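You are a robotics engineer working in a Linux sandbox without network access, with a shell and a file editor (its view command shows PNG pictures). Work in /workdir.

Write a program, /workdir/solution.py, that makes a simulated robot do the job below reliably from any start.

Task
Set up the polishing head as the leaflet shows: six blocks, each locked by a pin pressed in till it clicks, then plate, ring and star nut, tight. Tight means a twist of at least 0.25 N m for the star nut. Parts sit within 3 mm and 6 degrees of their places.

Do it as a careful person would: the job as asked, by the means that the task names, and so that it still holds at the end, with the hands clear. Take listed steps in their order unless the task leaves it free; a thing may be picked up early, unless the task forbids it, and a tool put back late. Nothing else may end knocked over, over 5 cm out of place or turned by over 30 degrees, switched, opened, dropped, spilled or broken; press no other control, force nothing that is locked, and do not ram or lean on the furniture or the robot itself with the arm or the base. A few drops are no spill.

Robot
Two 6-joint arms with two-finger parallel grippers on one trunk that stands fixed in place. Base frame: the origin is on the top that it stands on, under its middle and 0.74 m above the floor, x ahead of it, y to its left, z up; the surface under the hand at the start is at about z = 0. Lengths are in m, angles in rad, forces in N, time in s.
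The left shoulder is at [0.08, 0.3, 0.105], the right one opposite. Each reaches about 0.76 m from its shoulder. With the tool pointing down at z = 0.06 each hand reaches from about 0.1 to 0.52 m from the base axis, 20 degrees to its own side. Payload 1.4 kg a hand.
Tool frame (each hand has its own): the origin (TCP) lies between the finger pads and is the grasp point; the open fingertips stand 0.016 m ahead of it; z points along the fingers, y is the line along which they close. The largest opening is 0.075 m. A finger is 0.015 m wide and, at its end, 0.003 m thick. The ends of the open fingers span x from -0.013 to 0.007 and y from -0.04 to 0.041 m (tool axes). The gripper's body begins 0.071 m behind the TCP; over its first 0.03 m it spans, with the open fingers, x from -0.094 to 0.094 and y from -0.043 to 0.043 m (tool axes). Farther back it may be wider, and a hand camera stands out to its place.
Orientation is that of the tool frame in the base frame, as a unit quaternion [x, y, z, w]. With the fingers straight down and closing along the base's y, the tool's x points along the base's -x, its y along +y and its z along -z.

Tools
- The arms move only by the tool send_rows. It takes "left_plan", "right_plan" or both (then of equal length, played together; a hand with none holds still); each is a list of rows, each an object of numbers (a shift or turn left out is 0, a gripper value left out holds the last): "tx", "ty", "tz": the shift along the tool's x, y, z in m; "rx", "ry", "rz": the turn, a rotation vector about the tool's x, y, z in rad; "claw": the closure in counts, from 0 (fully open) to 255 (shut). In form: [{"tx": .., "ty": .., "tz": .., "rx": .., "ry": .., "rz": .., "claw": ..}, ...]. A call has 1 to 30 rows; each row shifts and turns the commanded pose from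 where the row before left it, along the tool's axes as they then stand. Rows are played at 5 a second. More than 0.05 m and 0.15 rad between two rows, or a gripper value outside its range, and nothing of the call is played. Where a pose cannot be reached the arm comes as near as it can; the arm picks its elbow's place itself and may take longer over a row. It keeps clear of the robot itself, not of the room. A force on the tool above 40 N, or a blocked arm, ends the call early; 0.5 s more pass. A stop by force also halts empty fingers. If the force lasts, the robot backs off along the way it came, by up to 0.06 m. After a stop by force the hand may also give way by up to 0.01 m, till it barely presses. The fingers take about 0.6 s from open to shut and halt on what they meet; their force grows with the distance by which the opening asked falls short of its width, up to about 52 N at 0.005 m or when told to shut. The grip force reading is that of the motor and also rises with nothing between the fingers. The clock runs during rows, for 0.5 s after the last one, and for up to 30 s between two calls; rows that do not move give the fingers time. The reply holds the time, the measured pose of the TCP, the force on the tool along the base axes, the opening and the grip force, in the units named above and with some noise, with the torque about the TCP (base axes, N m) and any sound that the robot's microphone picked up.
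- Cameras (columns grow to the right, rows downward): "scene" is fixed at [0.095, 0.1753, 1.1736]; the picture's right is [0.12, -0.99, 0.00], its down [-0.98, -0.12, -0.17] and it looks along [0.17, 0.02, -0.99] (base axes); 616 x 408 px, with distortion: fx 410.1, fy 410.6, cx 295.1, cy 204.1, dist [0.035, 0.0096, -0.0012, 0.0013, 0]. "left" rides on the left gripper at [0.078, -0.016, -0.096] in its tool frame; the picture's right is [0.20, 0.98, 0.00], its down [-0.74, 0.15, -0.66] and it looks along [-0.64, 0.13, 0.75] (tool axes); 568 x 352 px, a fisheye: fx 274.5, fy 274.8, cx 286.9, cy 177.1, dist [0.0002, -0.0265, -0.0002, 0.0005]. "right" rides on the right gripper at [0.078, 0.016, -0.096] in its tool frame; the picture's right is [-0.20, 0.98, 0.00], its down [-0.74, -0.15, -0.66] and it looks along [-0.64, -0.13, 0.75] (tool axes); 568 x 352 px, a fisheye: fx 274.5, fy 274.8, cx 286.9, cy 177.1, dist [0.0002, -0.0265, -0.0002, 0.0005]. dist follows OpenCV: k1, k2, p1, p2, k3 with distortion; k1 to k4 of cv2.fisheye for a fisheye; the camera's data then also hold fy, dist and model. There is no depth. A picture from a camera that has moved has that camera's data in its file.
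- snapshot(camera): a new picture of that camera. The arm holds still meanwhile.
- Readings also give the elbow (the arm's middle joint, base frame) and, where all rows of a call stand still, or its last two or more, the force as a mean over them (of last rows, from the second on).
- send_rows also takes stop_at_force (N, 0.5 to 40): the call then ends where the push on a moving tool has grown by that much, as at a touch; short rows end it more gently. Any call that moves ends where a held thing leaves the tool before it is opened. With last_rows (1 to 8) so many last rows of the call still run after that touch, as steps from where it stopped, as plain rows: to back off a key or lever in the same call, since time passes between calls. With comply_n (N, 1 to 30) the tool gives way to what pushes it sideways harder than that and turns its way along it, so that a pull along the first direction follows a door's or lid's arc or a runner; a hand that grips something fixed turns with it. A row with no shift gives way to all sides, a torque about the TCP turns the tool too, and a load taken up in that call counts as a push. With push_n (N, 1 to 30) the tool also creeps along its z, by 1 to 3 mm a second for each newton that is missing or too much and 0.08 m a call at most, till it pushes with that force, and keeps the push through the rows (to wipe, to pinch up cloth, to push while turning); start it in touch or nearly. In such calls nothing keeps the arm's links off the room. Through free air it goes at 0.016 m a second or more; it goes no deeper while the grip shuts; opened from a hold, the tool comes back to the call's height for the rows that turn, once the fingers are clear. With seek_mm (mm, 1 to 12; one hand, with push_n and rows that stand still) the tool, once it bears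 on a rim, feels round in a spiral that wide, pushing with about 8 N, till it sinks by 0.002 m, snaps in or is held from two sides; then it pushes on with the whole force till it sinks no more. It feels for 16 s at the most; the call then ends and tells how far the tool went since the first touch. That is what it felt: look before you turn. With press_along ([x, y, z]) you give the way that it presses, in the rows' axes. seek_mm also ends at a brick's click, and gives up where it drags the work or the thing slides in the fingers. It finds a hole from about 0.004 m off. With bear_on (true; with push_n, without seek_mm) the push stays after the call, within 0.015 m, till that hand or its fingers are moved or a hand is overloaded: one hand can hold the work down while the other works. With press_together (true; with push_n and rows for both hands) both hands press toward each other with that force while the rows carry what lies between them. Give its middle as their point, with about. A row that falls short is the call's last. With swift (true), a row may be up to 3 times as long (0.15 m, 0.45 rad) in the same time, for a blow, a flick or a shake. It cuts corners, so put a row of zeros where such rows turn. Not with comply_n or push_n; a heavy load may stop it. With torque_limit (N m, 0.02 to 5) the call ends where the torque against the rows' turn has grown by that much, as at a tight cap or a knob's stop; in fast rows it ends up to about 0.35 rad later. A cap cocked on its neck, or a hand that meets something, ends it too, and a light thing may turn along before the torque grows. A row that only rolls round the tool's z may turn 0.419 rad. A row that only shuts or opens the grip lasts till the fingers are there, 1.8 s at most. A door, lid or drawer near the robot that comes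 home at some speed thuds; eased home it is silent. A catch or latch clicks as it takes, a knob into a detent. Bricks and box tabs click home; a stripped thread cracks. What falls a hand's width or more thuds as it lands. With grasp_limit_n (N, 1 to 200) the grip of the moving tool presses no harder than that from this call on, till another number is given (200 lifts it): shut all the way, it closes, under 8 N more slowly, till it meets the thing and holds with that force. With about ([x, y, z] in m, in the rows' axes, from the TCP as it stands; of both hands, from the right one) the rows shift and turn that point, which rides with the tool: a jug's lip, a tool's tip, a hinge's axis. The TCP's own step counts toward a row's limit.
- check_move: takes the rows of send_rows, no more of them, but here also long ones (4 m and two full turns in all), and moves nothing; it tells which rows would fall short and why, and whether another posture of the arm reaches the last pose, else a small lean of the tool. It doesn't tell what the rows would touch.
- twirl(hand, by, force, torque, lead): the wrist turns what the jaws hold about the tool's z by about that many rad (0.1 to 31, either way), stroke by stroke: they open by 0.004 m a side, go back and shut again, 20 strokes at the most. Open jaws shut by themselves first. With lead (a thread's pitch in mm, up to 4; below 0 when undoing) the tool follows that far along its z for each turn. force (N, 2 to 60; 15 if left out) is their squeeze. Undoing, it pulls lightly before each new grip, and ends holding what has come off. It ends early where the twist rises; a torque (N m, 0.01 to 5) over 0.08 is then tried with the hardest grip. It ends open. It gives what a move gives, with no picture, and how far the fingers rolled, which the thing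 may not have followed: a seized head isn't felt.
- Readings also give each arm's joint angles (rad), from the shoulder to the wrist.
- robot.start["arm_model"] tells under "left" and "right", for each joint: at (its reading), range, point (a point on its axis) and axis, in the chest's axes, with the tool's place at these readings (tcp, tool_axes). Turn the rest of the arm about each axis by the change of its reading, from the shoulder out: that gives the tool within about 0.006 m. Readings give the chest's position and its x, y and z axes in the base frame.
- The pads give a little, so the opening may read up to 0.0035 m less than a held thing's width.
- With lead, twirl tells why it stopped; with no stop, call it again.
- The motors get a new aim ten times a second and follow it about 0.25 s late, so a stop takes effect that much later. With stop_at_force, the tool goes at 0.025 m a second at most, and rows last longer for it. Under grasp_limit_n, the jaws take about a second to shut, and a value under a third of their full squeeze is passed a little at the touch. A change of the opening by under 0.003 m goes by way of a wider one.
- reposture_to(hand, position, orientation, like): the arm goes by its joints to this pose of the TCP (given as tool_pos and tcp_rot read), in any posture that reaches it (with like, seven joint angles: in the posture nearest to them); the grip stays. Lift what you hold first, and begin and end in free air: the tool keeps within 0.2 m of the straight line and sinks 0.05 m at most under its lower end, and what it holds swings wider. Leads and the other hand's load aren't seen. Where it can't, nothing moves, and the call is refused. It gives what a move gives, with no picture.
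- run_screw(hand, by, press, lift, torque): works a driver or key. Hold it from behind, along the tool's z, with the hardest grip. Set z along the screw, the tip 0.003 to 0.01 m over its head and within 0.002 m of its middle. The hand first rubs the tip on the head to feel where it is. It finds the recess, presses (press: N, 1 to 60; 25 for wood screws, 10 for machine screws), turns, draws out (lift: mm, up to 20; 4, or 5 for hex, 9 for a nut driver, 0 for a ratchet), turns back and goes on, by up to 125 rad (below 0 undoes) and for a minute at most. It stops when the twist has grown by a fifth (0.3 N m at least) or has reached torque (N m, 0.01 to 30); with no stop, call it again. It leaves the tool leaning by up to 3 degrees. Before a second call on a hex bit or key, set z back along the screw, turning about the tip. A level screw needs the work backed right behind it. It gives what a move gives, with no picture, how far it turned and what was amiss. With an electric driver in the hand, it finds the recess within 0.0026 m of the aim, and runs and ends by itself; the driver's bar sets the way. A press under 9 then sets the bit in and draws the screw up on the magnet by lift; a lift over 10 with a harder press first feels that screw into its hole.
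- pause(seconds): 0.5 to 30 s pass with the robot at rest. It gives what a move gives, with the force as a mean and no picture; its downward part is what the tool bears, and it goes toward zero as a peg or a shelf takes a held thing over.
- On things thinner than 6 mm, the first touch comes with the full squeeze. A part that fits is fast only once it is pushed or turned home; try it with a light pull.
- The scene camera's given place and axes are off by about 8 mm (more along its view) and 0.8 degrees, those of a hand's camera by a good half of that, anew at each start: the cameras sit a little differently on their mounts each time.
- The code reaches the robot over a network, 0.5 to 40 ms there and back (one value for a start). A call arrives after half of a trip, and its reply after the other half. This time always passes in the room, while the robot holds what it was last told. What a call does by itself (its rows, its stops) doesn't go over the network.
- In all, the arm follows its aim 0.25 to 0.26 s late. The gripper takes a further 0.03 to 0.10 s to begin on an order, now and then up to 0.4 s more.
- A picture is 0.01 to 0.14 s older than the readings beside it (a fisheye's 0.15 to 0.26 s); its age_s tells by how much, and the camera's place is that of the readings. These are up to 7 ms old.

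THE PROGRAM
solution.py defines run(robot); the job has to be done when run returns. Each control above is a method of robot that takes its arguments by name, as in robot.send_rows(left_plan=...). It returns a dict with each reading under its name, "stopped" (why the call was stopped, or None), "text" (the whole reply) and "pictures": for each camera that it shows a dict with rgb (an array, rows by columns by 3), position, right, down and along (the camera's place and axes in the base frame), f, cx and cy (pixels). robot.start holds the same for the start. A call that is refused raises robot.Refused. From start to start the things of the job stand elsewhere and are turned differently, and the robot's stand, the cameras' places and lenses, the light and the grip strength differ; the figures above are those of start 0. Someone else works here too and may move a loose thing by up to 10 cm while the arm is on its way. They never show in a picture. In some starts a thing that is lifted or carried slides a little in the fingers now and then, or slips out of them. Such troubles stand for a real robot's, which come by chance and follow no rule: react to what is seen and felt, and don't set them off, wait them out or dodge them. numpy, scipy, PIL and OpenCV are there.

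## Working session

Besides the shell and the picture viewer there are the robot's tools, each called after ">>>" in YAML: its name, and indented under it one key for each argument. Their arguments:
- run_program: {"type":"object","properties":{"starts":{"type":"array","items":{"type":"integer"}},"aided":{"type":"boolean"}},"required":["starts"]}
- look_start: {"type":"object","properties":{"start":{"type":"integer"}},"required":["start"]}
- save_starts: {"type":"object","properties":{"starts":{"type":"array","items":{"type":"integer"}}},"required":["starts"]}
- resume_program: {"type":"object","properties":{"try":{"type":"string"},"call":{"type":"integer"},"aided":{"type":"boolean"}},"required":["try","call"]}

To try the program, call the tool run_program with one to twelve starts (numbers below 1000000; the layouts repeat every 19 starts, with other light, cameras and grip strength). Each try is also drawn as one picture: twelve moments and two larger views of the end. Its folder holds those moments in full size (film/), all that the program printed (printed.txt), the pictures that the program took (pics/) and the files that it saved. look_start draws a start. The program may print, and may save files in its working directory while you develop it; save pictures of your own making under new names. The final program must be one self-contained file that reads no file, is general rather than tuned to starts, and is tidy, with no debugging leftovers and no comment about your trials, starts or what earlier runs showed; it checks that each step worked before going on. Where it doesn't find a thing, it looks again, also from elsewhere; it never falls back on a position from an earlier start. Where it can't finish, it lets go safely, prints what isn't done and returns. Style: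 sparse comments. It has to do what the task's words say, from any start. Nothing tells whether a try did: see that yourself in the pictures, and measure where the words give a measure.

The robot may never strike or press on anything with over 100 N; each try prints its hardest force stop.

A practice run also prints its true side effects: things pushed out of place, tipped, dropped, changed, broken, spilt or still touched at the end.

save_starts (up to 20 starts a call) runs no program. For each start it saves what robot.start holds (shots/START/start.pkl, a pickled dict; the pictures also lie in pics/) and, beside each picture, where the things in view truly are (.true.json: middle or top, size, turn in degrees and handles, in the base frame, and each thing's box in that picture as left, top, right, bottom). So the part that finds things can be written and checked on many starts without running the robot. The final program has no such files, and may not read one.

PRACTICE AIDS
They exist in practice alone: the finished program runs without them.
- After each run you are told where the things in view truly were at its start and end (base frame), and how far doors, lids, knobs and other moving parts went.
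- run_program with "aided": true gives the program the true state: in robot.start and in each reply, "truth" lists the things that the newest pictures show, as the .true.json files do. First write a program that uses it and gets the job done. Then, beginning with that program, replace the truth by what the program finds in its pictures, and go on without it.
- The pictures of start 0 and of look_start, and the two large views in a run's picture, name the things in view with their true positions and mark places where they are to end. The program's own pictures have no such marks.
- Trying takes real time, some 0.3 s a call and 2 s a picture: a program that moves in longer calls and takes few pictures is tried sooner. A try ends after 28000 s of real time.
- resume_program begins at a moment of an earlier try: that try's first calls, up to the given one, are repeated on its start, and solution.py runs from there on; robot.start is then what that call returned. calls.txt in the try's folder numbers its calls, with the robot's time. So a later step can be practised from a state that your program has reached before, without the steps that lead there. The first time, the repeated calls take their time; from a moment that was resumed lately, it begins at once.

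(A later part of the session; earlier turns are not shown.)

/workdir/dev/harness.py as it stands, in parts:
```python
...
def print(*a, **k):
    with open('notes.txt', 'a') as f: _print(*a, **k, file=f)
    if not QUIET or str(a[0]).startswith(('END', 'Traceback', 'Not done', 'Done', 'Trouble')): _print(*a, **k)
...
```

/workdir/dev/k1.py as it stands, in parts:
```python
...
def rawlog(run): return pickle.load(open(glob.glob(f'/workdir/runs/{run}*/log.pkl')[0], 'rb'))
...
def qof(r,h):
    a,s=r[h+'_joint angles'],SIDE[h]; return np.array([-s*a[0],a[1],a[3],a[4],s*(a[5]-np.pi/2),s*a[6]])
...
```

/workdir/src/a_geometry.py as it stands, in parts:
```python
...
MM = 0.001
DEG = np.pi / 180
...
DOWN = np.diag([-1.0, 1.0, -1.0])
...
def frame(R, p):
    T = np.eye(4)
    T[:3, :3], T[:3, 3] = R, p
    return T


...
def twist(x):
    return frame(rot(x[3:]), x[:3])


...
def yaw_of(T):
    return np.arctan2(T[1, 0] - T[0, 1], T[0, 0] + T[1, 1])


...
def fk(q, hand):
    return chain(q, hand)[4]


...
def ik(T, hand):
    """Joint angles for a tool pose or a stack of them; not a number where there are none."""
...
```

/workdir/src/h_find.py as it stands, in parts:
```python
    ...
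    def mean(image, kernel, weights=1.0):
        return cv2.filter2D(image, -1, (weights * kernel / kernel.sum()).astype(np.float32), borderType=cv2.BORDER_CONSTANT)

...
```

View /workdir/runs/031_start0/film.png

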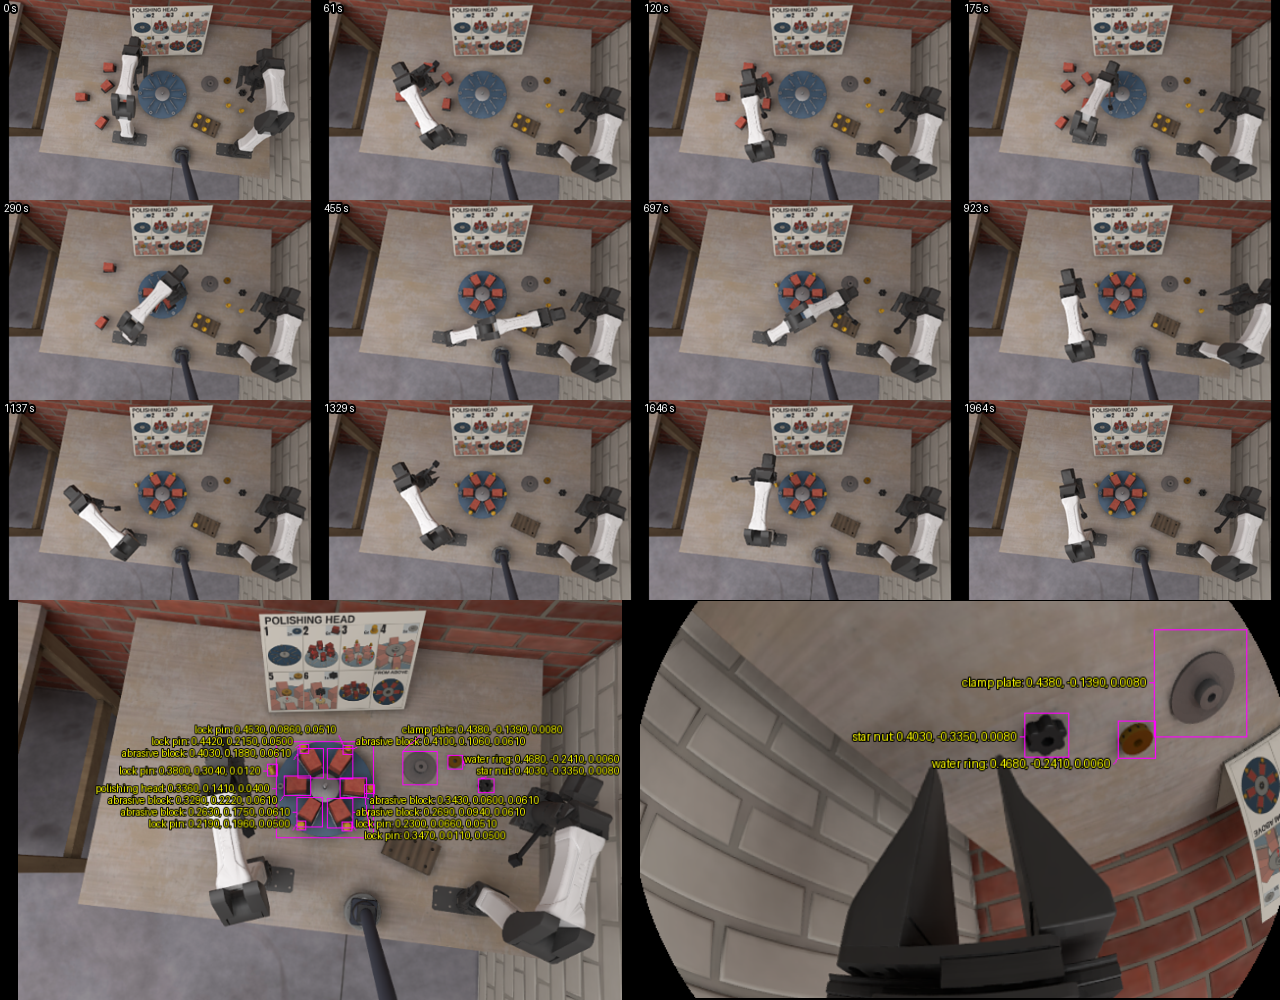

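```bash
cd /workdir/dev; cat > n1.py <<'E'
import sys,re,glob
import numpy as np
np.set_printoptions(precision=1,suppress=True,linewidth=200)
def attempts(run,kind):
    for d in sorted(glob.glob(f'/workdir/runs/{run}_start*'),key=lambda d:int(d.split('start')[1])):
        mv=None; cur=None; out=[]; n=0
        for l in open(d+'/notes.txt'):
            w=l.split()
            if not w: continue
            m=re.match(r'\s*\[(\d+)\]',l)
            if m: n=int(m.group(1))
            if w[0]=='MOVE': mv=l; cur=None
            if mv and mv.split()[1]==kind:
                if w[0] in('hover',) or (kind=='block' and w[0]=='seen') or (kind=='nut' and w[0]=='settled'): cur=dict(s=d.split('start')[1],mv=mv.strip(),ok=False,n=n); out.append(cur)
                if cur is not None and l.startswith('     ') and '[' in l and w[0] not in('turn','nut'):
                    k=w[0]+('2' if w[0] in cur else ''); cur[k]=np.array(l[l.index('[')+1:l.index(']')].split(),float)
                if cur is not None and w[0]=='seated': cur['ok']=True; cur['seated']=l.strip()
                if cur is not None and w[0]=='Trouble:': cur['tr']=l.strip()
        yield from out
if __name__=='__main__':
    A=list(attempts(sys.argv[1],sys.argv[2])); print(len(A),'attempts',sum(a['ok'] for a in A),'ok')
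    for a in A:
        if not a['ok'] or len(sys.argv)>3:
            m=a['mv'].split(']')[1].split()
            print(a['s'],a['n'],'OK' if a['ok'] else '--',m[0][0],m[1],'t'+m[3],*[f"{k[:4]} {' '.join('%.1f'%x for x in a[k][:3])}|" for k in ('seen','settled','down','slid','upright','seen2','flat','turned','pulled','lowered','pressed2') if k in a],a.get('tr','')[9:30])
E
python3 n1.py 031 pin
```

```text
146 attempts 62 ok
0 305 -- l 5 t15 seen -4.4 1.2 6.3| sett -3.7 0.3 4.6| down -3.9 3.6 -0.8| slid -0.2 3.4 -0.6| upri -0.8 2.9 -0.3| seen -0.2 3.3 -0.8| 
0 321 -- l 5 t15 seen -4.2 0.4 6.6| sett -2.9 0.3 4.9| down -1.9 3.3 0.4| slid -2.2 3.3 0.4| upri -1.3 2.3 0.0| seen 0.0 3.2 -0.9| 
0 338 -- l 5 t15 seen -3.1 1.3 6.3| sett -3.1 1.3 6.3| down -3.8 4.7 0.6| slid -1.1 4.3 -0.7| upri -2.9 3.5 0.1| seen -1.1 3.9 -0.9| 
0 416 -- l 2 t40 seen -1.9 -1.2 6.5| sett -2.7 0.0 6.1| the left arm was stop
3 299 -- r 2 t40 seen -6.6 1.0 4.2| sett -3.6 0.6 3.5| down -0.8 -0.6 1.0| slid -0.4 -1.0 1.5| upri 2.3 -1.5 0.1| seen 3.9 -0.7 -0.7| 
3 358 -- l 5 t15 seen -3.6 0.3 5.2| sett -3.6 0.3 5.2| down -3.2 -2.7 -0.7| slid 10.1 -1.5 -2.4| upri 11.3 -4.6 -9.7| seen 12.5 -4.7 -10.0| 
3 372 -- l 5 t15 seen -3.0 0.5 6.6| sett -3.1 -0.4 1.7| down -2.5 -2.6 -0.9| slid 3.7 -0.3 -1.5| upri 2.4 0.2 -1.1| seen 2.7 0.1 -1.3| 
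3 387 -- l 5 t15 seen -3.3 1.7 5.6| sett -3.3 1.7 5.6| down -3.3 -2.3 -1.8| slid 2.3 -1.3 -1.7| upri 1.4 -1.0 -1.9| seen 2.3 -0.8 -1.4| 
3 401 -- l 5 t15 seen -2.6 -1.3 6.1| sett -2.6 -1.3 6.1| down -2.7 -4.8 -1.0| slid -0.1 -3.7 -1.1| upri -0.2 -3.2 -1.2| seen 0.4 -3.7 -1.3| the pin does not go i
3 442 -- l 5 t22 seen -3.4 1.6 9.4| sett -2.4 1.1 5.4| down -5.1 1.5 -0.0| slid 1.6 0.6 -1.9| upri 2.0 1.0 -2.4| seen 1.4 0.4 -3.6| lowe 1.4 0.4 -3.7| 
3 461 -- l 5 t22 seen -3.2 1.5 9.1| sett -6.5 -0.0 2.4| down -4.5 0.2 0.4| slid 1.9 0.3 -1.8| upri 1.3 0.5 -2.9| seen 1.4 0.4 -3.5| lowe 1.5 0.4 -3.8| 
3 480 -- l 5 t22 seen -3.2 1.4 8.9| sett -2.4 1.4 3.2| down -2.8 1.6 -0.3| slid 1.6 0.0 -2.4| upri 1.4 0.0 -3.5| seen 1.5 0.4 -3.6| lowe 1.6 0.4 -3.8| 
3 499 -- l 5 t22 seen -3.5 -0.8 8.4| sett -3.0 -1.5 5.4| down -5.0 -2.1 -0.5| slid 1.7 -1.3 -1.1| upri 2.0 1.0 -2.9| seen 1.7 0.4 -3.5| lowe 1.6 0.4 -3.8| the pin does not go i
3 539 -- l 5 t8 seen -4.3 0.2 5.7| sett -2.7 -1.0 5.4| down -2.9 1.7 -1.3| slid 1.0 0.8 -0.6| upri 0.9 -1.5 -3.4| seen 0.4 -1.7 -3.5| lowe 0.3 -1.7 -4.0| 
3 558 -- l 5 t8 seen -3.7 0.4 5.2| sett -3.7 0.4 5.2| down -3.3 2.1 -0.0| slid -1.2 2.9 -1.1| upri 0.3 2.0 -1.0| seen -0.1 1.3 -0.8| 
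3 572 -- l 5 t8 seen -2.8 2.9 4.6| sett -3.3 1.8 4.7| down -2.8 3.7 -0.0| slid 0.6 3.9 -0.7| upri 6.3 0.1 -1.1| seen 6.6 -0.3 -0.4| 
3 665 -- l 4 t8 seen -2.7 1.5 7.5| sett -2.0 0.4 3.6| down -1.3 1.7 -0.4| slid 2.0 -0.1 -2.5| upri 1.2 0.3 -2.5| seen 1.3 0.1 -3.2| lowe 1.3 0.1 -4.0| 
3 684 -- l 4 t8 seen -3.3 0.3 7.4| sett -2.7 0.8 3.8| down -0.8 0.3 -0.3| slid 1.4 0.6 -1.8| upri 1.3 0.5 -2.1| seen 1.3 0.0 -3.1| lowe 1.3 0.0 -4.1| 
3 701 -- l 4 t8 seen -1.5 2.0 7.0| sett -1.7 0.5 4.8| down -1.0 0.6 -0.1| slid 2.3 0.7 -1.6| upri 1.1 0.2 -2.8| seen 1.3 0.0 -3.2| lowe 1.4 0.0 -4.0| 
3 720 -- l 4 t8 seen -2.9 -0.5 7.6| sett -2.1 -2.1 4.8| down -1.7 -0.2 -0.0| slid 1.3 0.5 -1.8| upri 0.5 0.5 -2.8| seen 1.3 -0.0 -3.1| lowe 1.3 -0.0 -4.0| the pin does not go i
4 265 -- l 5 t22 seen -2.7 0.2 5.9| sett -2.7 0.2 5.9| down -2.7 3.0 0.3| slid 0.7 -1.5 -1.3| upri 0.7 -1.3 -2.1| seen 0.3 -0.8 -3.2| lowe 0.3 -0.9 -3.3| 
4 281 -- l 5 t22 seen -3.8 1.3 4.6| sett -2.9 0.8 4.2| down -2.8 2.7 0.7| slid 0.7 1.3 0.0| upri 1.4 -1.4 -3.1| seen 0.4 -1.0 -3.4| lowe 0.4 -1.0 -3.3| 
4 299 -- l 5 t22 seen -3.2 1.3 6.3| sett -3.2 1.3 6.3| down -4.1 4.7 -0.6| slid -2.2 4.1 -0.2| upri -1.2 4.2 -1.3| seen -1.8 4.0 -0.6| 
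4 313 -- l 5 t22 seen -3.4 -0.5 3.9| sett -3.4 -0.8 3.5| down -2.3 1.0 0.5| slid 1.4 -1.4 -2.4| upri 0.4 -1.2 -2.7| seen 0.3 -1.1 -3.0| lowe 0.3 -1.2 -3.5| the pin does not go i
4 383 -- l 0 t15 seen -2.1 1.7 5.1| sett -3.0 0.7 4.7| down -1.3 3.6 -0.7| slid -0.9 2.4 -0.2| upri 0.9 2.4 -0.5| seen 1.5 2.1 -0.6| 
4 399 -- l 0 t15 seen -2.7 0.9 4.3| sett -2.7 0.9 4.3| down -0.4 3.4 0.1| slid 0.0 2.7 -0.2| upri 0.3 3.1 -0.8| seen 0.3 2.9 -0.6| 
4 413 -- l 0 t15 seen -3.7 3.7 4.1| sett -2.1 1.2 4.1| down -0.2 4.0 -0.0| slid -0.1 3.1 0.3| upri 2.1 3.9 -1.1| seen 1.9 3.6 -0.8| 
4 428 -- l 0 t15 seen -2.9 -0.5 4.4| sett -2.7 -0.6 4.4| down -0.5 1.4 -0.5| slid -0.9 0.8 -0.0| upri 0.9 1.1 -0.3| seen 1.2 0.9 -1.0| the pin does not go i
4 464 -- l 0 t22 seen -4.2 1.5 4.0| sett -3.0 -0.2 5.1| down -0.5 2.8 -0.5| slid -0.7 2.0 -0.0| upri 1.3 2.4 -0.5| seen 1.8 2.0 -0.9| 
4 480 -- l 0 t22 seen -3.7 1.1 5.8| sett -3.2 0.6 2.2| down -1.2 1.8 0.2| slid -0.4 1.8 -0.4| upri 1.6 2.1 -0.9| seen 1.7 1.5 -1.2| 
4 496 -- l 0 t22 seen -3.5 2.0 5.2| sett -3.5 2.0 5.2| down -1.6 4.6 -0.2| slid -1.2 4.3 -0.3| upri 2.1 4.8 -1.2| seen 2.2 3.9 -1.2| 
4 510 -- l 0 t22 seen -3.2 -1.0 5.1| sett -3.2 -1.0 5.1| down -1.0 2.8 -0.7| slid -0.0 2.0 -0.8| upri 1.0 1.8 -0.9| seen 0.6 2.0 -1.0| the pin does not go i
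4 546 -- l 0 t15 seen -4.5 -0.2 2.7| sett -2.0 1.1 1.6| down -1.8 1.8 0.1| slid -0.2 0.8 -0.2| upri 1.3 2.0 -0.4| seen 2.1 2.8 -0.7| 
4 563 -- l 0 t15 seen -4.3 1.2 4.3| sett -2.8 0.4 3.2| down -1.1 3.6 -0.7| slid -0.5 3.3 -1.4| upri 1.4 3.0 -1.2| seen 1.5 3.7 -1.4| 
4 578 -- l 0 t15 seen -4.8 3.3 3.8| sett -3.0 2.2 4.0| down -2.3 5.1 -0.3| slid -1.2 4.1 -0.0| upri 0.8 4.4 -1.1| seen 0.8 4.5 -1.3| 
4 593 -- l 0 t15 seen -2.1 -1.8 4.3| sett -2.1 -1.8 4.3| down -0.3 0.8 -0.7| slid 0.7 0.5 -1.3| upri 3.1 0.8 -1.6| seen 3.2 2.1 -1.3| the pin does not go i
4 708 -- r 4 t30 seen -1.7 -1.2 3.4| sett -2.9 0.1 3.6| down -0.4 -0.5 -0.7| slid 0.7 0.7 -1.5| upri -0.3 -1.0 -2.3| seen 0.5 0.1 -2.3| lowe 0.6 0.0 -3.9| 
4 727 -- r 4 t30 seen -2.7 0.1 5.1| sett -2.7 0.1 5.1| down -1.1 -1.5 1.8| slid 1.0 1.1 -0.4| upri -0.3 -1.0 -2.7| seen 0.5 0.0 -1.9| lowe 0.7 -0.1 -3.8| 
4 908 -- l 5 t22 seen -3.1 -0.7 3.8| sett -3.1 -0.7 3.8| down -2.2 0.5 -0.7| slid 1.3 -1.2 -1.2| upri 0.1 -0.8 -2.4| seen 0.4 -0.6 -3.0| lowe 0.3 -0.6 -3.3| 
4 924 -- l 5 t22 seen -4.4 -0.3 5.3| sett -4.3 -0.1 3.0| down -3.9 0.7 0.0| slid 1.1 -0.9 -0.6| upri 0.8 -0.9 -2.4| seen 0.3 -0.5 -3.0| lowe 0.2 -0.5 -3.9| 
4 943 -- l 5 t22 seen -6.0 1.3 3.4| sett -2.8 0.4 4.9| down -2.9 3.5 0.7| slid -1.7 2.6 0.7| upri -0.5 2.4 0.4| seen -0.2 2.7 0.0| 
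4 960 -- l 5 t22 seen -3.4 -0.2 4.1| sett -4.2 -0.2 2.8| down -3.7 -0.2 0.8| slid 0.4 -0.4 -2.4| upri 0.4 -0.7 -2.6| seen 0.2 -0.4 -2.7| lowe 0.2 -0.4 -3.0| the pin does not go i
5 276 -- l 5 t15 seen -4.3 -0.2 6.2| sett -2.7 -0.0 5.1| down -2.3 3.6 -1.2| slid 5.0 3.4 -1.9| upri 8.2 2.6 -1.5| seen 7.4 2.5 -0.9| 
5 292 -- l 5 t15 seen -5.2 -1.0 5.6| sett -2.2 -0.1 5.3| down -1.0 3.3 -0.8| slid 0.8 3.0 -1.7| upri 1.8 2.2 -1.2| seen 1.3 3.2 -1.1| 
5 309 -- l 5 t15 seen -2.9 1.8 4.9| sett -2.9 1.8 4.9| down -3.0 4.8 -1.3| slid 4.0 3.6 -0.7| upri 5.5 2.4 -0.5| seen 5.8 2.9 -1.3| 
5 323 -- l 5 t15 seen -3.0 -1.1 4.5| sett -3.0 -1.1 4.5| down -3.5 1.7 -0.4| slid -1.8 1.3 -1.2| upri -1.0 1.0 -1.0| seen -0.7 0.7 -1.2| the pin does not go i
5 401 -- l 2 t40 seen -3.1 -0.8 6.3| sett -3.3 -0.2 5.0| the left arm was stop
6 348 -- r 5 t12 seen -2.2 -1.4 3.0| sett -3.0 -0.7 2.5| down -2.1 -1.8 0.3| slid 0.6 0.9 0.3| upri 0.1 1.0 -2.0| seen 0.6 0.3 -2.0| lowe 0.5 0.4 -3.4| 
6 367 -- r 5 t12 seen -1.6 -0.7 3.3| sett -3.2 -0.1 3.9| down 0.2 0.2 -0.9| slid 0.4 0.2 -1.2| upri 0.1 0.9 -1.4| seen 0.5 0.3 -2.0| lowe 0.5 0.3 -3.7| 
6 384 -- r 5 t12 seen -3.4 -0.7 4.6| sett -3.4 1.8 4.4| down -2.1 0.2 -0.3| slid 0.0 0.9 -0.1| upri 0.4 0.3 -1.7| seen 0.4 0.2 -1.9| lowe 0.4 0.3 -3.4| 
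6 401 -- r 5 t12 seen -2.1 -2.8 4.5| sett -3.4 -2.0 4.0| down -2.3 -2.5 1.8| slid 0.8 -0.4 0.9| upri -0.4 1.0 -0.7| seen 0.4 0.2 -1.6| lowe 0.5 0.2 -3.7| the pin does not go i
6 445 -- l 2 t40 seen -3.1 1.2 7.7| the left arm was stop
7 294 -- l 5 t15 seen -4.0 -0.6 2.1| sett -4.1 -1.3 5.1| down -2.2 3.9 -1.5| slid 13.3 1.0 -0.7| upri 10.8 4.8 -11.1| seen 11.5 3.7 -10.2| 
7 311 -- l 5 t15 seen -3.0 -0.9 4.4| sett -3.0 -0.9 4.4| down -3.2 2.3 -0.5| slid -0.6 2.9 -0.8| upri 0.2 2.2 -1.0| seen 0.3 1.9 -0.9| 
7 325 -- l 5 t15 seen -1.8 0.4 4.5| sett -3.1 0.3 2.8| down -3.3 2.5 -0.7| slid -0.4 3.9 -2.3| upri 0.4 3.2 -2.4| seen 0.5 2.5 -0.7| 
8 264 -- l 5 t15 seen -2.7 -0.1 4.4| sett -2.7 -0.1 4.4| down -3.4 2.2 0.0| slid -0.1 1.7 -1.0| upri -0.5 1.7 -1.2| seen 0.5 1.7 -1.2| 
8 278 -- l 5 t15 seen -2.5 0.7 4.0| sett -2.5 0.7 4.0| down -2.6 3.4 -0.7| slid -0.6 2.8 -1.3| upri 1.1 2.3 -1.4| seen 1.7 1.9 -1.2| 
8 292 -- l 5 t15 seen -3.0 1.2 5.5| sett -3.0 1.2 5.5| down -2.6 4.9 -1.1| slid 5.9 4.1 -1.1| upri 7.8 3.9 -1.7| seen 8.9 3.0 -1.0| 
8 344 -- l 2 t40 seen -2.3 0.3 5.4| sett -2.3 0.3 5.4| the left arm was stop
8 381 -- r 2 t12 seen -3.0 0.0 4.8| sett -3.0 0.0 4.8| down -1.6 4.3 -0.4| slid 0.9 3.2 -0.8| upri 1.3 3.4 -1.8| seen 1.0 2.9 -0.5| 
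9 509 -- r 3 t0 seen -4.5 0.9 4.6| sett -3.5 -0.5 4.6| down -2.6 2.8 0.2| slid -0.8 1.6 0.4| upri 0.3 2.3 -0.2| seen -0.1 2.4 -0.4| 
9 524 -- r 3 t0 seen -2.0 -0.3 6.3| sett -2.3 2.1 4.2| down -1.2 4.1 0.0| slid 1.4 2.2 0.5| upri 3.5 2.9 -0.4| seen 2.4 2.5 -0.5| the pin cannot be fit
10 317 -- l 0 t12 seen -3.6 -1.4 5.2| sett -3.5 0.1 4.9| down -0.3 1.6 -0.7| slid 2.0 -1.0 -1.2| upri 1.2 0.3 -4.0| seen 1.0 -0.0 -3.0| lowe 0.8 -0.2 -4.0| 
10 335 -- l 0 t12 seen -3.6 0.2 0.3| sett -4.2 1.2 4.6| down -3.3 1.8 -1.0| slid 1.4 0.4 -3.0| upri -1.2 0.7 -4.8| seen 0.9 -0.0 -3.4| lowe 1.0 -0.1 -4.0| 
10 354 -- l 0 t12 seen -3.0 3.1 1.7| sett -4.8 1.9 0.7| down -4.3 1.0 -0.2| slid 2.0 -0.1 -0.9| upri 0.5 -0.3 -3.8| seen 0.9 -0.1 -3.2| lowe 1.0 -0.0 -4.0| 
10 373 -- l 0 t12 seen -5.5 0.1 7.4| sett -3.1 -1.2 3.5| down -2.5 0.7 0.6| slid 1.1 0.1 -2.0| upri 0.7 -0.0 -3.6| seen 0.8 -0.1 -2.7| lowe 0.8 -0.1 -3.3| the pin does not go i
10 613 -- r 2 t0 seen -4.0 0.9 7.1| sett -3.1 0.1 3.8| down -2.2 1.0 1.5| slid 1.7 -0.4 0.1| upri 0.8 0.6 -1.3| seen -0.7 -0.2 -1.5| lowe -0.6 -0.0 -3.4| 
10 632 -- r 2 t0 seen -2.8 0.9 7.4| sett -3.7 -0.1 5.7| down -3.1 0.2 2.2| slid 0.1 0.2 -0.2| upri -0.7 0.2 -1.4| seen -0.6 0.0 -1.7| lowe -0.3 0.1 -3.0| 
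10 649 -- r 2 t0 seen -3.4 1.9 6.6| sett -2.4 1.8 3.7| down 3.0 -0.3 -0.4| slid 2.4 -0.2 -1.0| upri 1.9 0.6 -2.6| seen 0.8 0.1 -3.1| lowe 0.8 0.2 -3.6| 
10 668 -- r 2 t0 seen -3.3 -2.8 8.3| sett -3.0 -1.3 3.5| down -2.8 -0.1 1.1| slid 2.2 -0.5 0.0| upri 2.2 -0.6 -1.0| seen 1.6 -0.1 -1.7| lowe 1.6 -0.1 -3.2| the pin does not go i
11 278 -- l 0 t15 seen -2.9 1.2 3.9| sett -2.6 0.3 3.5| down 0.2 3.2 -2.2| slid 0.4 2.6 -1.3| upri 3.6 2.6 -1.8| seen 4.4 1.8 -1.4| 
11 294 -- l 0 t15 seen -4.2 -0.0 6.7| sett -4.0 0.6 5.6| down 0.4 2.7 -2.4| slid 0.6 1.5 -1.5| upri 5.0 3.2 -3.1| seen 4.7 2.6 -1.7| 
11 311 -- l 0 t15 seen -3.5 2.1 4.1| sett -3.5 2.1 4.1| down -1.9 4.0 -0.4| slid -1.0 3.0 -0.2| upri 3.6 3.9 -2.8| seen 3.7 3.3 -1.8| 
11 325 -- l 0 t15 seen -3.7 -1.4 5.5| sett -3.7 -1.4 5.5| down 0.1 1.2 -1.7| slid 0.4 0.1 -1.3| upri 4.6 1.7 -3.1| seen 5.1 1.1 -2.0| the pin does not go i
11 366 -- r 5 t40 seen -5.1 -1.0 3.2| sett -2.9 -0.0 3.0| down -1.7 -2.6 -1.1| slid -0.9 -1.6 -0.7| upri -0.0 -1.7 -1.2| seen 0.3 -1.4 -0.4| 
11 381 -- r 5 t40 seen -4.0 -0.8 4.0| sett -3.9 -1.0 3.9| down -1.7 -2.8 -0.4| slid -0.6 -2.5 0.1| upri 1.2 -1.6 -1.2| seen 1.1 -2.1 -0.6| 
11 398 -- r 5 t40 seen -3.1 2.1 5.0| sett -3.1 2.1 5.0| down -2.0 -1.9 -1.1| slid 0.4 -0.7 -0.8| upri 0.8 -1.2 -2.0| seen 3.2 0.1 -0.3| 
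11 412 -- r 5 t40 seen -2.8 -3.4 1.4| sett -4.3 -1.3 4.7| down -2.1 -2.9 -0.5| slid -1.5 -2.3 0.5| upri 0.3 -2.3 -1.2| seen 1.1 -1.5 -0.6| the pin does not go i
11 495 -- l 0 t40 seen -4.1 -0.6 4.4| sett -4.0 -0.3 4.3| down -2.1 2.7 -0.3| slid 0.5 1.0 -0.3| upri 2.8 1.1 -1.2| seen 3.2 0.6 -0.8| 
11 512 -- l 0 t40 seen -3.0 -0.3 4.6| sett -3.0 -0.3 4.6| down -1.3 2.4 0.5| slid -1.6 2.4 0.4| upri 0.2 2.8 -1.6| seen 0.3 2.0 -0.6| 
11 526 -- l 0 t40 seen -3.1 0.6 5.4| sett -3.4 1.2 5.2| down -2.1 3.1 0.7| slid 0.6 3.2 -0.3| upri 1.8 3.1 -1.1| seen 2.0 2.9 -0.8| 
11 542 -- l 0 t40 seen -3.3 -2.0 5.3| sett -3.3 -2.0 5.3| down -2.2 1.7 0.6| slid 1.4 1.1 0.1| upri 2.4 0.6 -1.1| seen 2.2 1.0 -0.7| the pin does not go i
11 619 -- r 2 t0 seen -3.5 0.9 2.6| sett -2.9 0.6 3.0| down -1.3 2.6 -0.7| slid 0.1 1.9 -1.4| upri 1.0 -0.4 -2.7| seen 1.4 -0.3 -2.7| lowe 1.6 -0.3 -4.0| 
11 761 -- r 3 t30 seen -2.5 0.2 4.8| sett -2.5 0.2 4.8| down 0.7 -0.2 -1.9| slid 0.9 -1.3 -2.3| upri 0.4 -1.4 -2.6| seen 0.9 0.1 -2.5| lowe 1.1 0.1 -4.0| 
```

```bash
cd /workdir/dev; cat > n2.py <<'E'
from k1 import *
def trace(run,hand,a,b):
    log=rawlog(run); cmd=None; q0=None
    for n,(name,kw,r) in enumerate(log):
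        if 'left_tool_pos' not in r: continue
        q=qof(r,hand)
        if name=='reposture_to' and kw['hand']==hand: cmd=frame(Rotation.from_quat(kw['orientation']).as_matrix(),kw['position'])
        if name=='send_rows' and hand+'_plan' in kw:
            c0=ik(cmd,hand)
            for row in kw[hand+'_plan']: cmd=cmd@twist(np.array([row.get(k,0) for k in ('tx','ty','tz','rx','ry','rz')]))
            if a<=n<=b:
                c=ik(cmd,hand); print(n,len(kw[hand+'_plan']),'dcmd',(c-c0)/DEG,'dq',(q-q0)/DEG,'lag',(c-q)/DEG,'dtip',((fk(q,hand)-fk(q0,hand))[:3,3]/MM).round(1))
        q0=q
        if n==b: print('q',q/DEG,fk(q,hand)[:3,3],'yaw',yaw_of(fk(q,hand)@frame(DOWN,[0,0,0]))/DEG)
if __name__=='__main__':
    np.set_printoptions(precision=2,suppress=True,linewidth=220,formatter={'float':lambda x:'%5.2f'%x})
    trace(sys.argv[1],sys.argv[2],int(sys.argv[3]),int(sys.argv[4]))
E
python3 n2.py 031_start8 left 258 272; python3 n2.py 031_start4 left 378 392;  python3 n2.py 031_start9 right 504 518
```

```text
258 26 dcmd [41.83  2.92 -27.54 24.18 -0.08  0.50] dq [42.00  0.34 -26.30 22.98 -0.34 -0.17] lag [ 0.22  0.96 -0.69  0.63 -0.51  0.38] dtip [281.30 208.90 111.20]
261 8 dcmd [-0.86 -1.94  9.49 -6.07  1.46  0.88] dq [-0.40 -0.34  9.00 -5.10  0.63  0.97] lag [-0.24 -0.63 -0.19 -0.34  0.32  0.29] dtip [-3.00 -0.70 -36.40]
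263 6 dcmd [ 0.71 -1.55  7.90 -6.08 -1.49 -1.39] dq [ 0.34 -0.69  7.10 -5.79 -0.40 -0.80] lag [ 0.12 -1.49  0.60 -0.64 -0.77 -0.30] dtip [ 2.90  0.80 -25.40]
265 10 dcmd [ 5.31 -3.97  9.86 -6.02 -13.98 -1.42] dq [ 5.10 -3.38  9.11 -5.39 -13.92 -1.38] lag [ 0.33 -2.07  1.35 -1.27 -0.83 -0.35] dtip [-5.50  7.70 -10.00]
267 4 dcmd [ 0.03  0.66  2.55 -1.43  0.57  0.35] dq [ 0.00 -1.20  3.27 -2.29 -0.17  0.00] lag [ 0.37 -0.21  0.64 -0.40 -0.09  0.01] dtip [-2.50  0.80 -5.10]
268 4 dcmd [ 1.14  2.93 -2.02  1.75  1.76 -1.65] dq [ 0.57  0.97 -1.26  0.97 -0.11 -0.40] lag [ 0.94  1.74 -0.12  0.37  1.79 -1.24] dtip [ 2.90  3.70 -2.00]
269 11 dcmd [-6.99  0.41 -1.41  0.97 14.37  3.75] dq [-6.02  0.11 -1.43  1.09 14.38  2.46] lag [-0.04  2.04 -0.09  0.25  1.77  0.05] dtip [-5.10 -8.80  1.20]
272 13 dcmd [ 0.55 -1.79 -18.83 11.74 -2.59 -0.79] dq [ 0.34  2.01 -19.77 12.89  0.00 -0.46] lag [ 0.17 -1.76  0.85 -0.90 -0.82 -0.28] dtip [ 9.30 -2.50 72.20]
q [-34.38 44.81 36.61 77.98  1.67  4.13] [ 0.46  0.03  0.15] yaw -29.948022739099628
380 8 dcmd [-1.30  2.89  2.55 -1.18  0.68  0.49] dq [-0.40  2.69  2.69 -1.38  0.40  0.52] lag [-0.54 -1.98  1.44 -1.31  0.56  0.31] dtip [-1.50 -2.10 -32.40]
382 6 dcmd [-0.04 -1.54  7.43 -5.87  0.14 -1.21] dq [ 0.00 -1.32  7.45 -5.79  0.29 -0.29] lag [-0.58 -2.20  1.43 -1.39  0.41 -0.61] dtip [-0.60  1.10 -22.30]
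384 10 dcmd [ 4.61 -11.39 22.61 -18.51 -12.76 -0.69] dq [ 3.72 -11.86 22.86 -18.62 -11.40 -0.69] lag [ 0.31 -1.73  1.18 -1.28 -0.94 -0.62] dtip [-9.20 -1.90 -7.80]
386 4 dcmd [-0.58  0.05 -0.11 -0.28  1.83  0.75] dq [-0.23  0.00  0.11 -0.40  0.69  0.06] lag [-0.05 -1.68  0.95 -1.16  0.20  0.07] dtip [ 1.20 -0.00 -0.70]
387 4 dcmd [-0.38 -0.01  0.02 -0.14 -1.35  0.63] dq [-0.11  0.00  0.00  0.00 -0.52  0.23] lag [-0.32 -1.69  0.98 -1.30 -0.63  0.47] dtip [-0.40 -2.50  0.40]
388 4 dcmd [ 1.12  1.97  1.83 -0.14 -0.07 -1.55] dq [ 0.40  0.11  1.20 -0.52 -0.40 -0.40] lag [ 0.40  0.16  1.60 -0.93 -0.31 -0.67] dtip [-3.00  2.60 -6.40]
389 4 dcmd [ 0.96 -1.48  1.32  0.84  1.42 -0.95] dq [ 0.40 -0.52  0.80 -0.80 -0.40 -0.52] lag [ 0.96 -0.80  2.12  0.72  1.52 -1.11] dtip [ 0.20  2.30  0.50]
390 11 dcmd [-6.05 12.88 -19.93 16.24 12.09  3.51] dq [-4.98  9.68 -17.30 15.58 11.92  2.41] lag [-0.11  2.40 -0.51  1.37  1.69 -0.01] dtip [ 2.20 -6.20 -0.20]
506 8 dcmd [ 0.26 -2.69 10.88 -7.75  1.05 -1.44] dq [ 0.23 -0.69  9.22 -7.28  0.92 -0.46] lag [ 0.39 -1.01  0.56 -0.68  0.57 -0.49] dtip [-5.60 -5.80 -37.60]
508 6 dcmd [-0.07  2.31  4.06 -4.62 -0.04  1.35] dq [ 0.06  0.52  3.72 -4.64  0.06  0.46] lag [ 0.26  0.78  0.89 -0.65  0.48  0.40] dtip [ 0.10  3.10 -19.10]
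510 10 dcmd [ 5.69 -3.15  6.64 -8.06 -14.39 -6.69] dq [ 5.33 -1.09  6.76 -7.96 -12.78 -5.39] lag [ 0.62 -1.28  0.77 -0.75 -1.14 -0.90] dtip [ 4.00 -0.40 -12.40]
512 4 dcmd [ 0.02  0.09 -0.02 -0.02  1.69  0.15] dq [ 0.17  0.00  0.00 -0.23  0.11 -0.17] lag [ 0.47 -1.19  0.75 -0.54  0.44 -0.58] dtip [-1.20  1.20 -0.00]
513 4 dcmd [ 0.27  1.75  1.70 -0.93 -0.30 -0.44] dq [ 0.11  0.00  1.20 -0.69 -0.11 -0.34] lag [ 0.62  0.55  1.25 -0.79  0.25 -0.68] dtip [-0.80 -3.30 -5.30]
514 4 dcmd [ 1.20  1.06  0.29  0.42  1.78 -0.83] dq [ 0.80  0.06  0.29 -0.40 -0.57 -0.86] lag [ 1.02  1.55  1.25  0.04  2.60 -0.65] dtip [-3.20  0.80 -0.90]
515 11 dcmd [-8.66  2.41 -7.83  7.09 13.35  8.62] dq [-7.62  2.29 -6.47  6.82 13.35  7.28] lag [-0.02  1.66 -0.11  0.31  2.60  0.69] dtip [ 8.90  1.00  3.60]
518 12 dcmd [ 1.62 -4.51 -13.00 13.77 -2.05 -2.45] dq [ 0.80 -1.38 -14.09 14.78  1.43 -0.92] lag [ 0.79 -1.47  0.98 -0.70 -0.88 -0.83] dtip [-9.30  0.50 69.20]
q [75.97 15.70 81.70 80.10  6.81 104.28] [ 0.17  0.05  0.14] yaw -179.59892217544459
```

```bash
cd /workdir/dev; python3 - <<'E'
from n1 import *
A=[a for a in attempts('031','pin') if 'slid' in a]
I=[a for a in A if a['ok'] or 'lowered' in a]; O=[a for a in A if not(a['ok'] or 'lowered' in a)]
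print(len(I),len(O))
for k in('seen','settled','down','slid','upright','seen2','lowered'):
    X=np.array([a[k][:3] for a in I if k in a]); print(k,X.mean(0),X.std(0),X.min(0),X.max(0))
print('in: lateral at down', np.sort([a['down'][1] for a in I]))
print('out: lateral at down', np.sort([a['down'][1] for a in O]))
print('shift', np.sort([a['down'][1]-a['settled'][1] for a in A]))
print('lowered z', np.sort([a['lowered'][2] for a in I if 'lowered' in a]))
for kind in ('block','plate','ring','nut'):
    B=list(attempts('031',kind)); print(kind,len(B),sum(a['ok'] for a in B))
    S=np.array([a['seated'].split('[')[1].split(']')[0].split() for a in B if a['ok']],float); print('  seated',S.mean(0),S.std(0),abs(S).max(0))
E
for k in block plate ring; do python3 n1.py 031 $k; done; python3 n1.py 031 nut all
```

```text
93 49
seen [-3.3 -0.1  5.9] [0.8 1.1 1.9] [-5.5 -2.8  0.3] [-1.5  3.1  9.6]
settled [-3.1 -0.1  4.3] [0.7 0.9 1. ] [-6.5 -4.   0.7] [-1.7  2.   5.9]
down [-2.   0.3 -0.5] [1.4 1.5 1. ] [-5.1 -2.8 -3. ] [3.  4.  2.2]
slid [ 1.1  0.2 -1.6] [1.2 1.  0.9] [-2.6 -2.6 -3.6] [3.1 4.  1. ]
upright [ 0.5 -0.1 -2.9] [1.  0.8 0.9] [-2.6 -2.  -5.2] [ 2.4  1.3 -0.7]
seen2 [ 0.7 -0.1 -3. ] [0.8 0.5 0.6] [-2.  -2.1 -4.6] [ 2.3  0.8 -1.5]
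lowered [ 0.7 -0.1 -4.6] [0.8 0.5 0.8] [-3.2 -2.3 -7.6] [ 2.2  0.7 -3. ]
in: lateral at down [-2.8 -2.6 -2.5 -2.5 -2.3 -2.3 -2.2 -2.1 -2.  -2.  -2.  -1.8 -1.8 -1.5 -1.5 -1.5 -1.4 -1.1 -1.  -0.9 -0.7 -0.5 -0.5 -0.4 -0.4 -0.4 -0.4 -0.3 -0.3 -0.2 -0.2 -0.2 -0.2 -0.2 -0.2 -0.1 -0.1 -0.  -0.
  0.1  0.1  0.1  0.2  0.2  0.2  0.2  0.2  0.2  0.2  0.3  0.3  0.3  0.4  0.4  0.5  0.6  0.6  0.6  0.6  0.7  0.7  0.7  0.7  0.9  0.9  1.   1.   1.   1.1  1.2  1.4  1.5  1.5  1.6  1.6  1.6  1.6  1.7
  1.7  1.7  1.8  2.1  2.2  2.4  2.4  2.6  2.7  2.9  3.   3.2  3.3  3.3  4. ]
out: lateral at down [-4.8 -2.9 -2.8 -2.7 -2.6 -2.6 -2.3 -1.9 -0.6  0.8  1.2  1.4  1.7  1.7  1.8  1.8  2.1  2.2  2.3  2.4  2.5  2.7  2.7  2.8  2.8  2.8  3.1  3.2  3.3  3.3  3.4  3.4  3.5  3.6  3.6  3.6  3.6  3.7  3.9
  4.   4.   4.1  4.3  4.6  4.7  4.7  4.8  4.9  5.1]
shift [-4.  -4.  -3.5 -3.  -3.  -2.8 -2.6 -2.3 -2.2 -2.2 -2.1 -2.1 -2.1 -1.8 -1.8 -1.6 -1.6 -1.6 -1.4 -1.4 -1.4 -1.4 -1.3 -1.2 -1.2 -1.2 -1.2 -1.1 -1.1 -1.1 -1.  -1.  -0.9 -0.8 -0.8 -0.8 -0.7 -0.6 -0.6
 -0.5 -0.5 -0.5 -0.4 -0.4 -0.2 -0.2 -0.1  0.   0.1  0.1  0.1  0.2  0.2  0.2  0.2  0.3  0.3  0.3  0.4  0.5  0.6  0.6  0.7  0.7  0.7  0.8  0.8  0.9  0.9  1.   1.   1.   1.2  1.2  1.2  1.2  1.3  1.4
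  1.5  1.6  1.6  1.6  1.6  1.6  1.7  1.8  1.8  1.9  1.9  1.9  1.9  1.9  1.9  2.   2.   2.   2.   2.1  2.1  2.1  2.2  2.3  2.3  2.4  2.4  2.5  2.6  2.6  2.6  2.6  2.7  2.7  2.7  2.7  2.7  2.8  2.8
  2.8  2.9  2.9  2.9  3.   3.   3.   3.   3.1  3.1  3.2  3.2  3.3  3.3  3.4  3.4  3.4  3.6  3.7  3.7  3.8  4.3  4.3  4.5  5.2]
lowered z [-7.6 -6.2 -6.2 -6.2 -6.  -5.7 -5.7 -5.7 -5.6 -5.6 -5.5 -5.5 -5.5 -5.5 -5.4 -5.4 -5.3 -5.3 -5.3 -5.2 -5.2 -5.2 -5.1 -5.1 -5.  -5.  -5.  -5.  -5.  -5.  -4.9 -4.9 -4.9 -4.8 -4.8 -4.8 -4.8 -4.7 -4.7
 -4.7 -4.6 -4.6 -4.6 -4.5 -4.5 -4.5 -4.5 -4.5 -4.5 -4.4 -4.4 -4.4 -4.4 -4.4 -4.3 -4.3 -4.3 -4.2 -4.1 -4.1 -4.1 -4.1 -4.1 -4.  -4.  -4.  -4.  -4.  -4.  -4.  -4.  -4.  -3.9 -3.9 -3.8 -3.8 -3.8 -3.8
 -3.7 -3.7 -3.7 -3.6 -3.5 -3.4 -3.4 -3.4 -3.3 -3.3 -3.3 -3.3 -3.2 -3.  -3. ]
block 75 71
  seated [-0.5 -0.1  0.8 -0.2 -0.  -0.2] [0.3 0.3 0.3 0.3 0.6 0.2] [1.  0.8 1.4 1.4 1.5 0.7]
plate 7 7
  seated [-0.9  0.1  1.7 -0.1  0.1 -0. ] [ 0.4  0.6  0.3  0.3  0.5 15.8] [ 1.4  1.1  2.4  0.5  0.9 36.3]
ring 7 7
  seated [-0.7 -0.3  0.8  0.2 -0.6 18.8] [0.4 0.2 0.5 0.3 0.4 8.9] [ 1.2  0.6  1.6  0.7  1.4 24.9]
nut 7 7
  seated [ 0.2 -0.7  8.3  0.   0.5 -0.7] [ 0.6  0.2  0.6  0.3  0.4 28.8] [ 1.1  1.1  9.1  0.6  1.3 48.2]
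75 attempts 71 ok
0 185 -- l 3 t10 seen 18.9 -1.2 24.9| down 21.1 -1.5 18.3| 
0 195 -- l 3 t10 seen 20.9 -1.2 23.4| down 22.5 -2.3 18.3| 
7 73 -- l 1 t10 seen 20.0 0.2 24.6| down 21.9 2.2 17.5| 
7 116 -- l 4 t10 seen 18.8 -1.5 20.5| down 18.9 -1.0 18.2| 
7 attempts 7 ok
7 attempts 7 ok
7 attempts 7 ok
3 988 OK l 0 t0 sett 0.1 -0.4 5.0| down 1.6 1.0 -1.5| turn -0.3 -0.9 -1.7| pull -1.0 -0.1 -2.2| 
5 761 OK l 0 t8 sett 0.5 0.2 4.0| down -1.8 1.2 -0.0| turn -0.5 -1.3 -2.1| pull -0.4 -1.3 -2.2| 
7 654 OK r 0 t30 sett 0.4 0.1 4.8| down -1.8 3.1 0.5| turn -1.0 -1.2 0.9| pull -0.9 -1.1 0.2| 
8 683 OK r 0 t30 sett 0.2 0.5 2.8| down -1.4 3.0 -0.8| turn 0.2 0.5 -1.8| pull 0.0 0.4 -1.7| 
9 685 OK r 0 t22 sett -0.2 0.4 5.4| down -1.6 2.0 0.5| turn 1.6 0.9 -1.5| pull 0.4 0.5 -1.7| 
10 840 OK r 0 t8 sett -0.2 -0.5 3.4| down 0.9 0.2 -0.5| turn 0.2 -0.7 -2.3| pull -0.4 -1.5 -2.3| 
11 895 OK r 0 t22 sett -0.5 0.0 4.9| down -1.3 2.6 -0.4| turn -1.1 -1.6 -2.4| pull -1.7 -1.3 -1.5| 
```

```bash
cd /workdir/runs; F="grep -vE \]\ look|^\ \ \ \ \ |CHECKPOINT|heard|grip\ miss|width"; f(){ grep -vE '\] look|^     |CHECKPOINT|heard|grip miss|   width' 031_start$1/notes.txt | cut -c1-190; }; f 6 | sed -n '/MOVE pin/,$p' | head -70; echo =======; f 2 | head -90 | uniq -c | tail -n 62
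```

```text
MOVE pin 279 435.6 [ 0.18 -0.29  0.  ] left 2 tilt 40 0.0178
Trouble: the left arm cannot go that way.
MOVE pin 287 463.7 [ 0.18 -0.29  0.  ] left 2 tilt 40 0.0178
Trouble: the left arm cannot go that way.
MOVE pin 294 489.2 [ 0.18 -0.29  0.  ] left 2 tilt 40 0.0178
  [303] send_rows: left hand out of reach, approached as far as the arm can: row 1 (row 1: the arm would meet the other arm; short by 0.016 m and 0.035 rad)
Trouble: the left arm was stopped.
MOVE pin 304 519.4 [ 0.18 -0.29  0.  ] left 2 tilt 40 0.0178
Trouble: the left arm cannot go that way.
MOVE pin 311 547.5 [ 0.18 -0.29  0.  ] left 2 tilt 40 0.0178
  [322] send_rows: left hand out of reach, approached as far as the arm can: row 2 (row 2: the arm would meet the other arm; short by 0.004 m and 0.0 rad)
REFUSED reposture_to it found no way there; nothing moved
Trouble: the left arm was stopped.
MOVE pin 323 579.7 [ 0.18 -0.29  0.  ] left 2 tilt 40 0.0178
Trouble: the left arm cannot go that way.
MOVE pin 325 599.5 [ 0.33 -0.16  0.  ] right 5 tilt 12 0.0178
Trouble: the pin does not go in.
MOVE pin 421 746.2 [ 0.51 -0.01 -0.  ] left 2 tilt 40 0.0178
  [448] send_rows: left hand out of reach, approached as far as the arm can: row 1 (row 1: the arm would meet the robot's body; short by 0.004 m and 0.017 rad)
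Trouble: the left arm was stopped.
MOVE pin 461 828.0 [ 0.39 -0.23  0.  ] right 5 tilt 40 0.0178
   seated pin [ 0.1  0.4  0.   1.3  0.3 96.3] (True, 54)
MOVE pin 498 896.8 [ 0.27 -0.16  0.01] left 0 tilt 15 0.0178
   seated pin [ 1.7 -0.1 -0.7 -3.4 -1.4 59.9] (True, 14)
MOVE pin 544 977.2 [ 0.32 -0.36 -0.  ] right 4 tilt 12 0.0178
   seated pin [ 0.2 -0.1 -0.8 -0.8  2.7 58.6] (True, 32)
MOVE pin 583 1040.5 [ 0.27 -0.11  0.01] left 1 tilt 8 0.0178
   seated pin [ 1.5  0.3 -1.1 -1.2  0.8 59.3] (True, 20)
MOVE pin 625 1114.9 [0.28 0.56 0.  ] left 3 tilt 8 0.0178
   seated pin [ 1.8  0.3 -2.   1.  -0.8 84. ] (True, 19)
Trouble: no pin is found that can be put in place.
MOVE pin 664 1180.8 [ 0.18 -0.29  0.  ] left 2 tilt 40 0.0178
Trouble: the left arm cannot go that way.
Not done: fitting the lock pins, fitting the clamp plate, fitting the water ring, fitting the star nut, tightening the star nut.
END calls 676 sim 1211.5 real 2679 waiting 2147
=======
      1    found block [0.39 0.2  0.  ] 151 1.0 78
      1    found block [ 0.29  0.31 -0.  ] -28 1.0 52
      1    found block [ 0.49  0.43 -0.  ] -31 1.0 79
      1    found holder [ 0.3  -0.31  0.  ] 102 0.95 105
      1    found pin [ 0.34 -0.36  0.  ] 0 0.96 22
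      1    found pin [ 0.26 -0.26  0.  ] 0 0.91 21
      1    found pin [ 0.33 -0.31  0.  ] 0 0.96 22
      1    found pin [ 0.32 -0.25  0.  ] 0 0.78 18
      1    found pin [ 0.2  -0.22 -0.  ] 0 0.95 21
      1    found plate [ 0.44 -0.24 -0.  ] 0 0.88 76
      1    found nut [ 0.3  -0.48 -0.  ] 39 0.83 45
      1    found ring [ 0.46 -0.39 -0.  ] 0 0.84 36
      1    found block [0.19 0.42 0.  ] 171 1.0 116
      1 A ring is no longer where it was.
      1 MOVE block 84 170.8 [0.3 0.3 0. ] left 4 tilt 20 0.04
      1    found ring [ 0.47 -0.39 -0.  ] 0 1.0 26
      1    seated block [-0.1 -0.3  0.8 -0.4  0.  -0.2] (True, 118)
      1 MOVE block 116 216.5 [0.24 0.19 0.  ] left 1 tilt 20 0.04
      1    seated block [-0.6 -0.2  0.9 -0.1 -0.3 -0.1] (True, 143)
      1 MOVE block 148 262.8 [ 0.49  0.43 -0.  ] left 3 tilt 20 0.0554
      1    seated block [-0.7  0.4  0.9  0.1  0.2 -0.4] (True, 126)
      1 MOVE block 184 313.5 [0.19 0.42 0.  ] left 0 tilt 10 0.0554
      1    seated block [-1.  -0.1  1.4 -0.6  0.  -0.2] (True, 136)
      1 MOVE block 221 365.4 [ 0.4   0.19 -0.  ] left 2 tilt 20 0.04
      1    seated block [-0.7 -0.1  1.1 -0.  -0.4 -0.2] (True, 141)
      1 MOVE block 250 405.1 [ 0.44  0.31 -0.  ] left 5 tilt 20 0.04
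      1    seated block [-0.4 -0.1  0.6 -0.6  0.8 -0.4] (True, 121)
      1 MOVE pin 343 557.8 [ 0.27 -0.26  0.01] right 4 tilt 0 0.0178
      1    seated pin [ 0.7  0.5 -0.5  1.2  0.8 11.5] (True, 25)
      1 A ring is no longer where it was.
      1 MOVE pin 443 735.2 [ 0.33 -0.3   0.01] right 5 tilt 8 0.0178
      1    seated pin [ 1.  -0.4 -0.4  1.2 -0.3 -0.1] (True, 21)
      1 MOVE pin 544 909.5 [ 0.34 -0.36  0.  ] right 3 tilt 30 0.0178
      1    found ring [ 0.47 -0.39  0.  ] 0 0.85 39
      1    seated pin [   0.5    0.2    0.6   -1.9    0.4 -167.8] (True, 52)
      1 A ring is no longer where it was.
      1 MOVE pin 646 1083.8 [ 0.2  -0.22  0.  ] left 1 tilt 30 0.0178
      1    found ring [ 0.46 -0.38 -0.  ] 0 0.79 19
      1    seated pin [  -0.    -0.3    0.2   -2.2   -0.2 -107.3] (True, 48)
      1 A ring is no longer where it was.
      1 MOVE pin 749 1255.7 [ 0.32 -0.25  0.01] right 2 tilt 8 0.0178
      1    found ring [ 0.46 -0.39 -0.  ] 0 0.95 40
      1    seated pin [  0.2  -0.6   1.3  -0.6   0.8 -11.5] (True, 20)
      3 Trouble: no pin is found that can be put in place.
      1 A ring is no longer where it was.
      1 Trouble: no pin is found that can be put in place.
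      1    found ring [ 0.46 -0.39 -0.  ] 0 0.81 35
      1 Trouble: no pin is found that can be put in place.
      1 A ring is no longer where it was.
      1 Trouble: no pin is found that can be put in place.
      1    found ring [ 0.46 -0.39 -0.  ] 0 0.84 36
      1 Trouble: no pin is found that can be put in place.
      1 A ring is no longer where it was.
      1 Trouble: no pin is found that can be put in place.
      1    found ring [ 0.46 -0.39 -0.  ] 0 0.79 34
      1 A ring is no longer where it was.
      1 Trouble: no pin is found that can be put in place.
      1    found ring [ 0.46 -0.39 -0.  ] 0 0.79 34
      1 A ring is no longer where it was.
      1 Trouble: no pin is found that can be put in place.
      1 Not done: fitting the lock pins, fitting the clamp plate, fitting the water ring, fitting the star nut, tightening the star nut.
      1 END calls 1429 sim 2433.7 real 4725 waiting 4283
```

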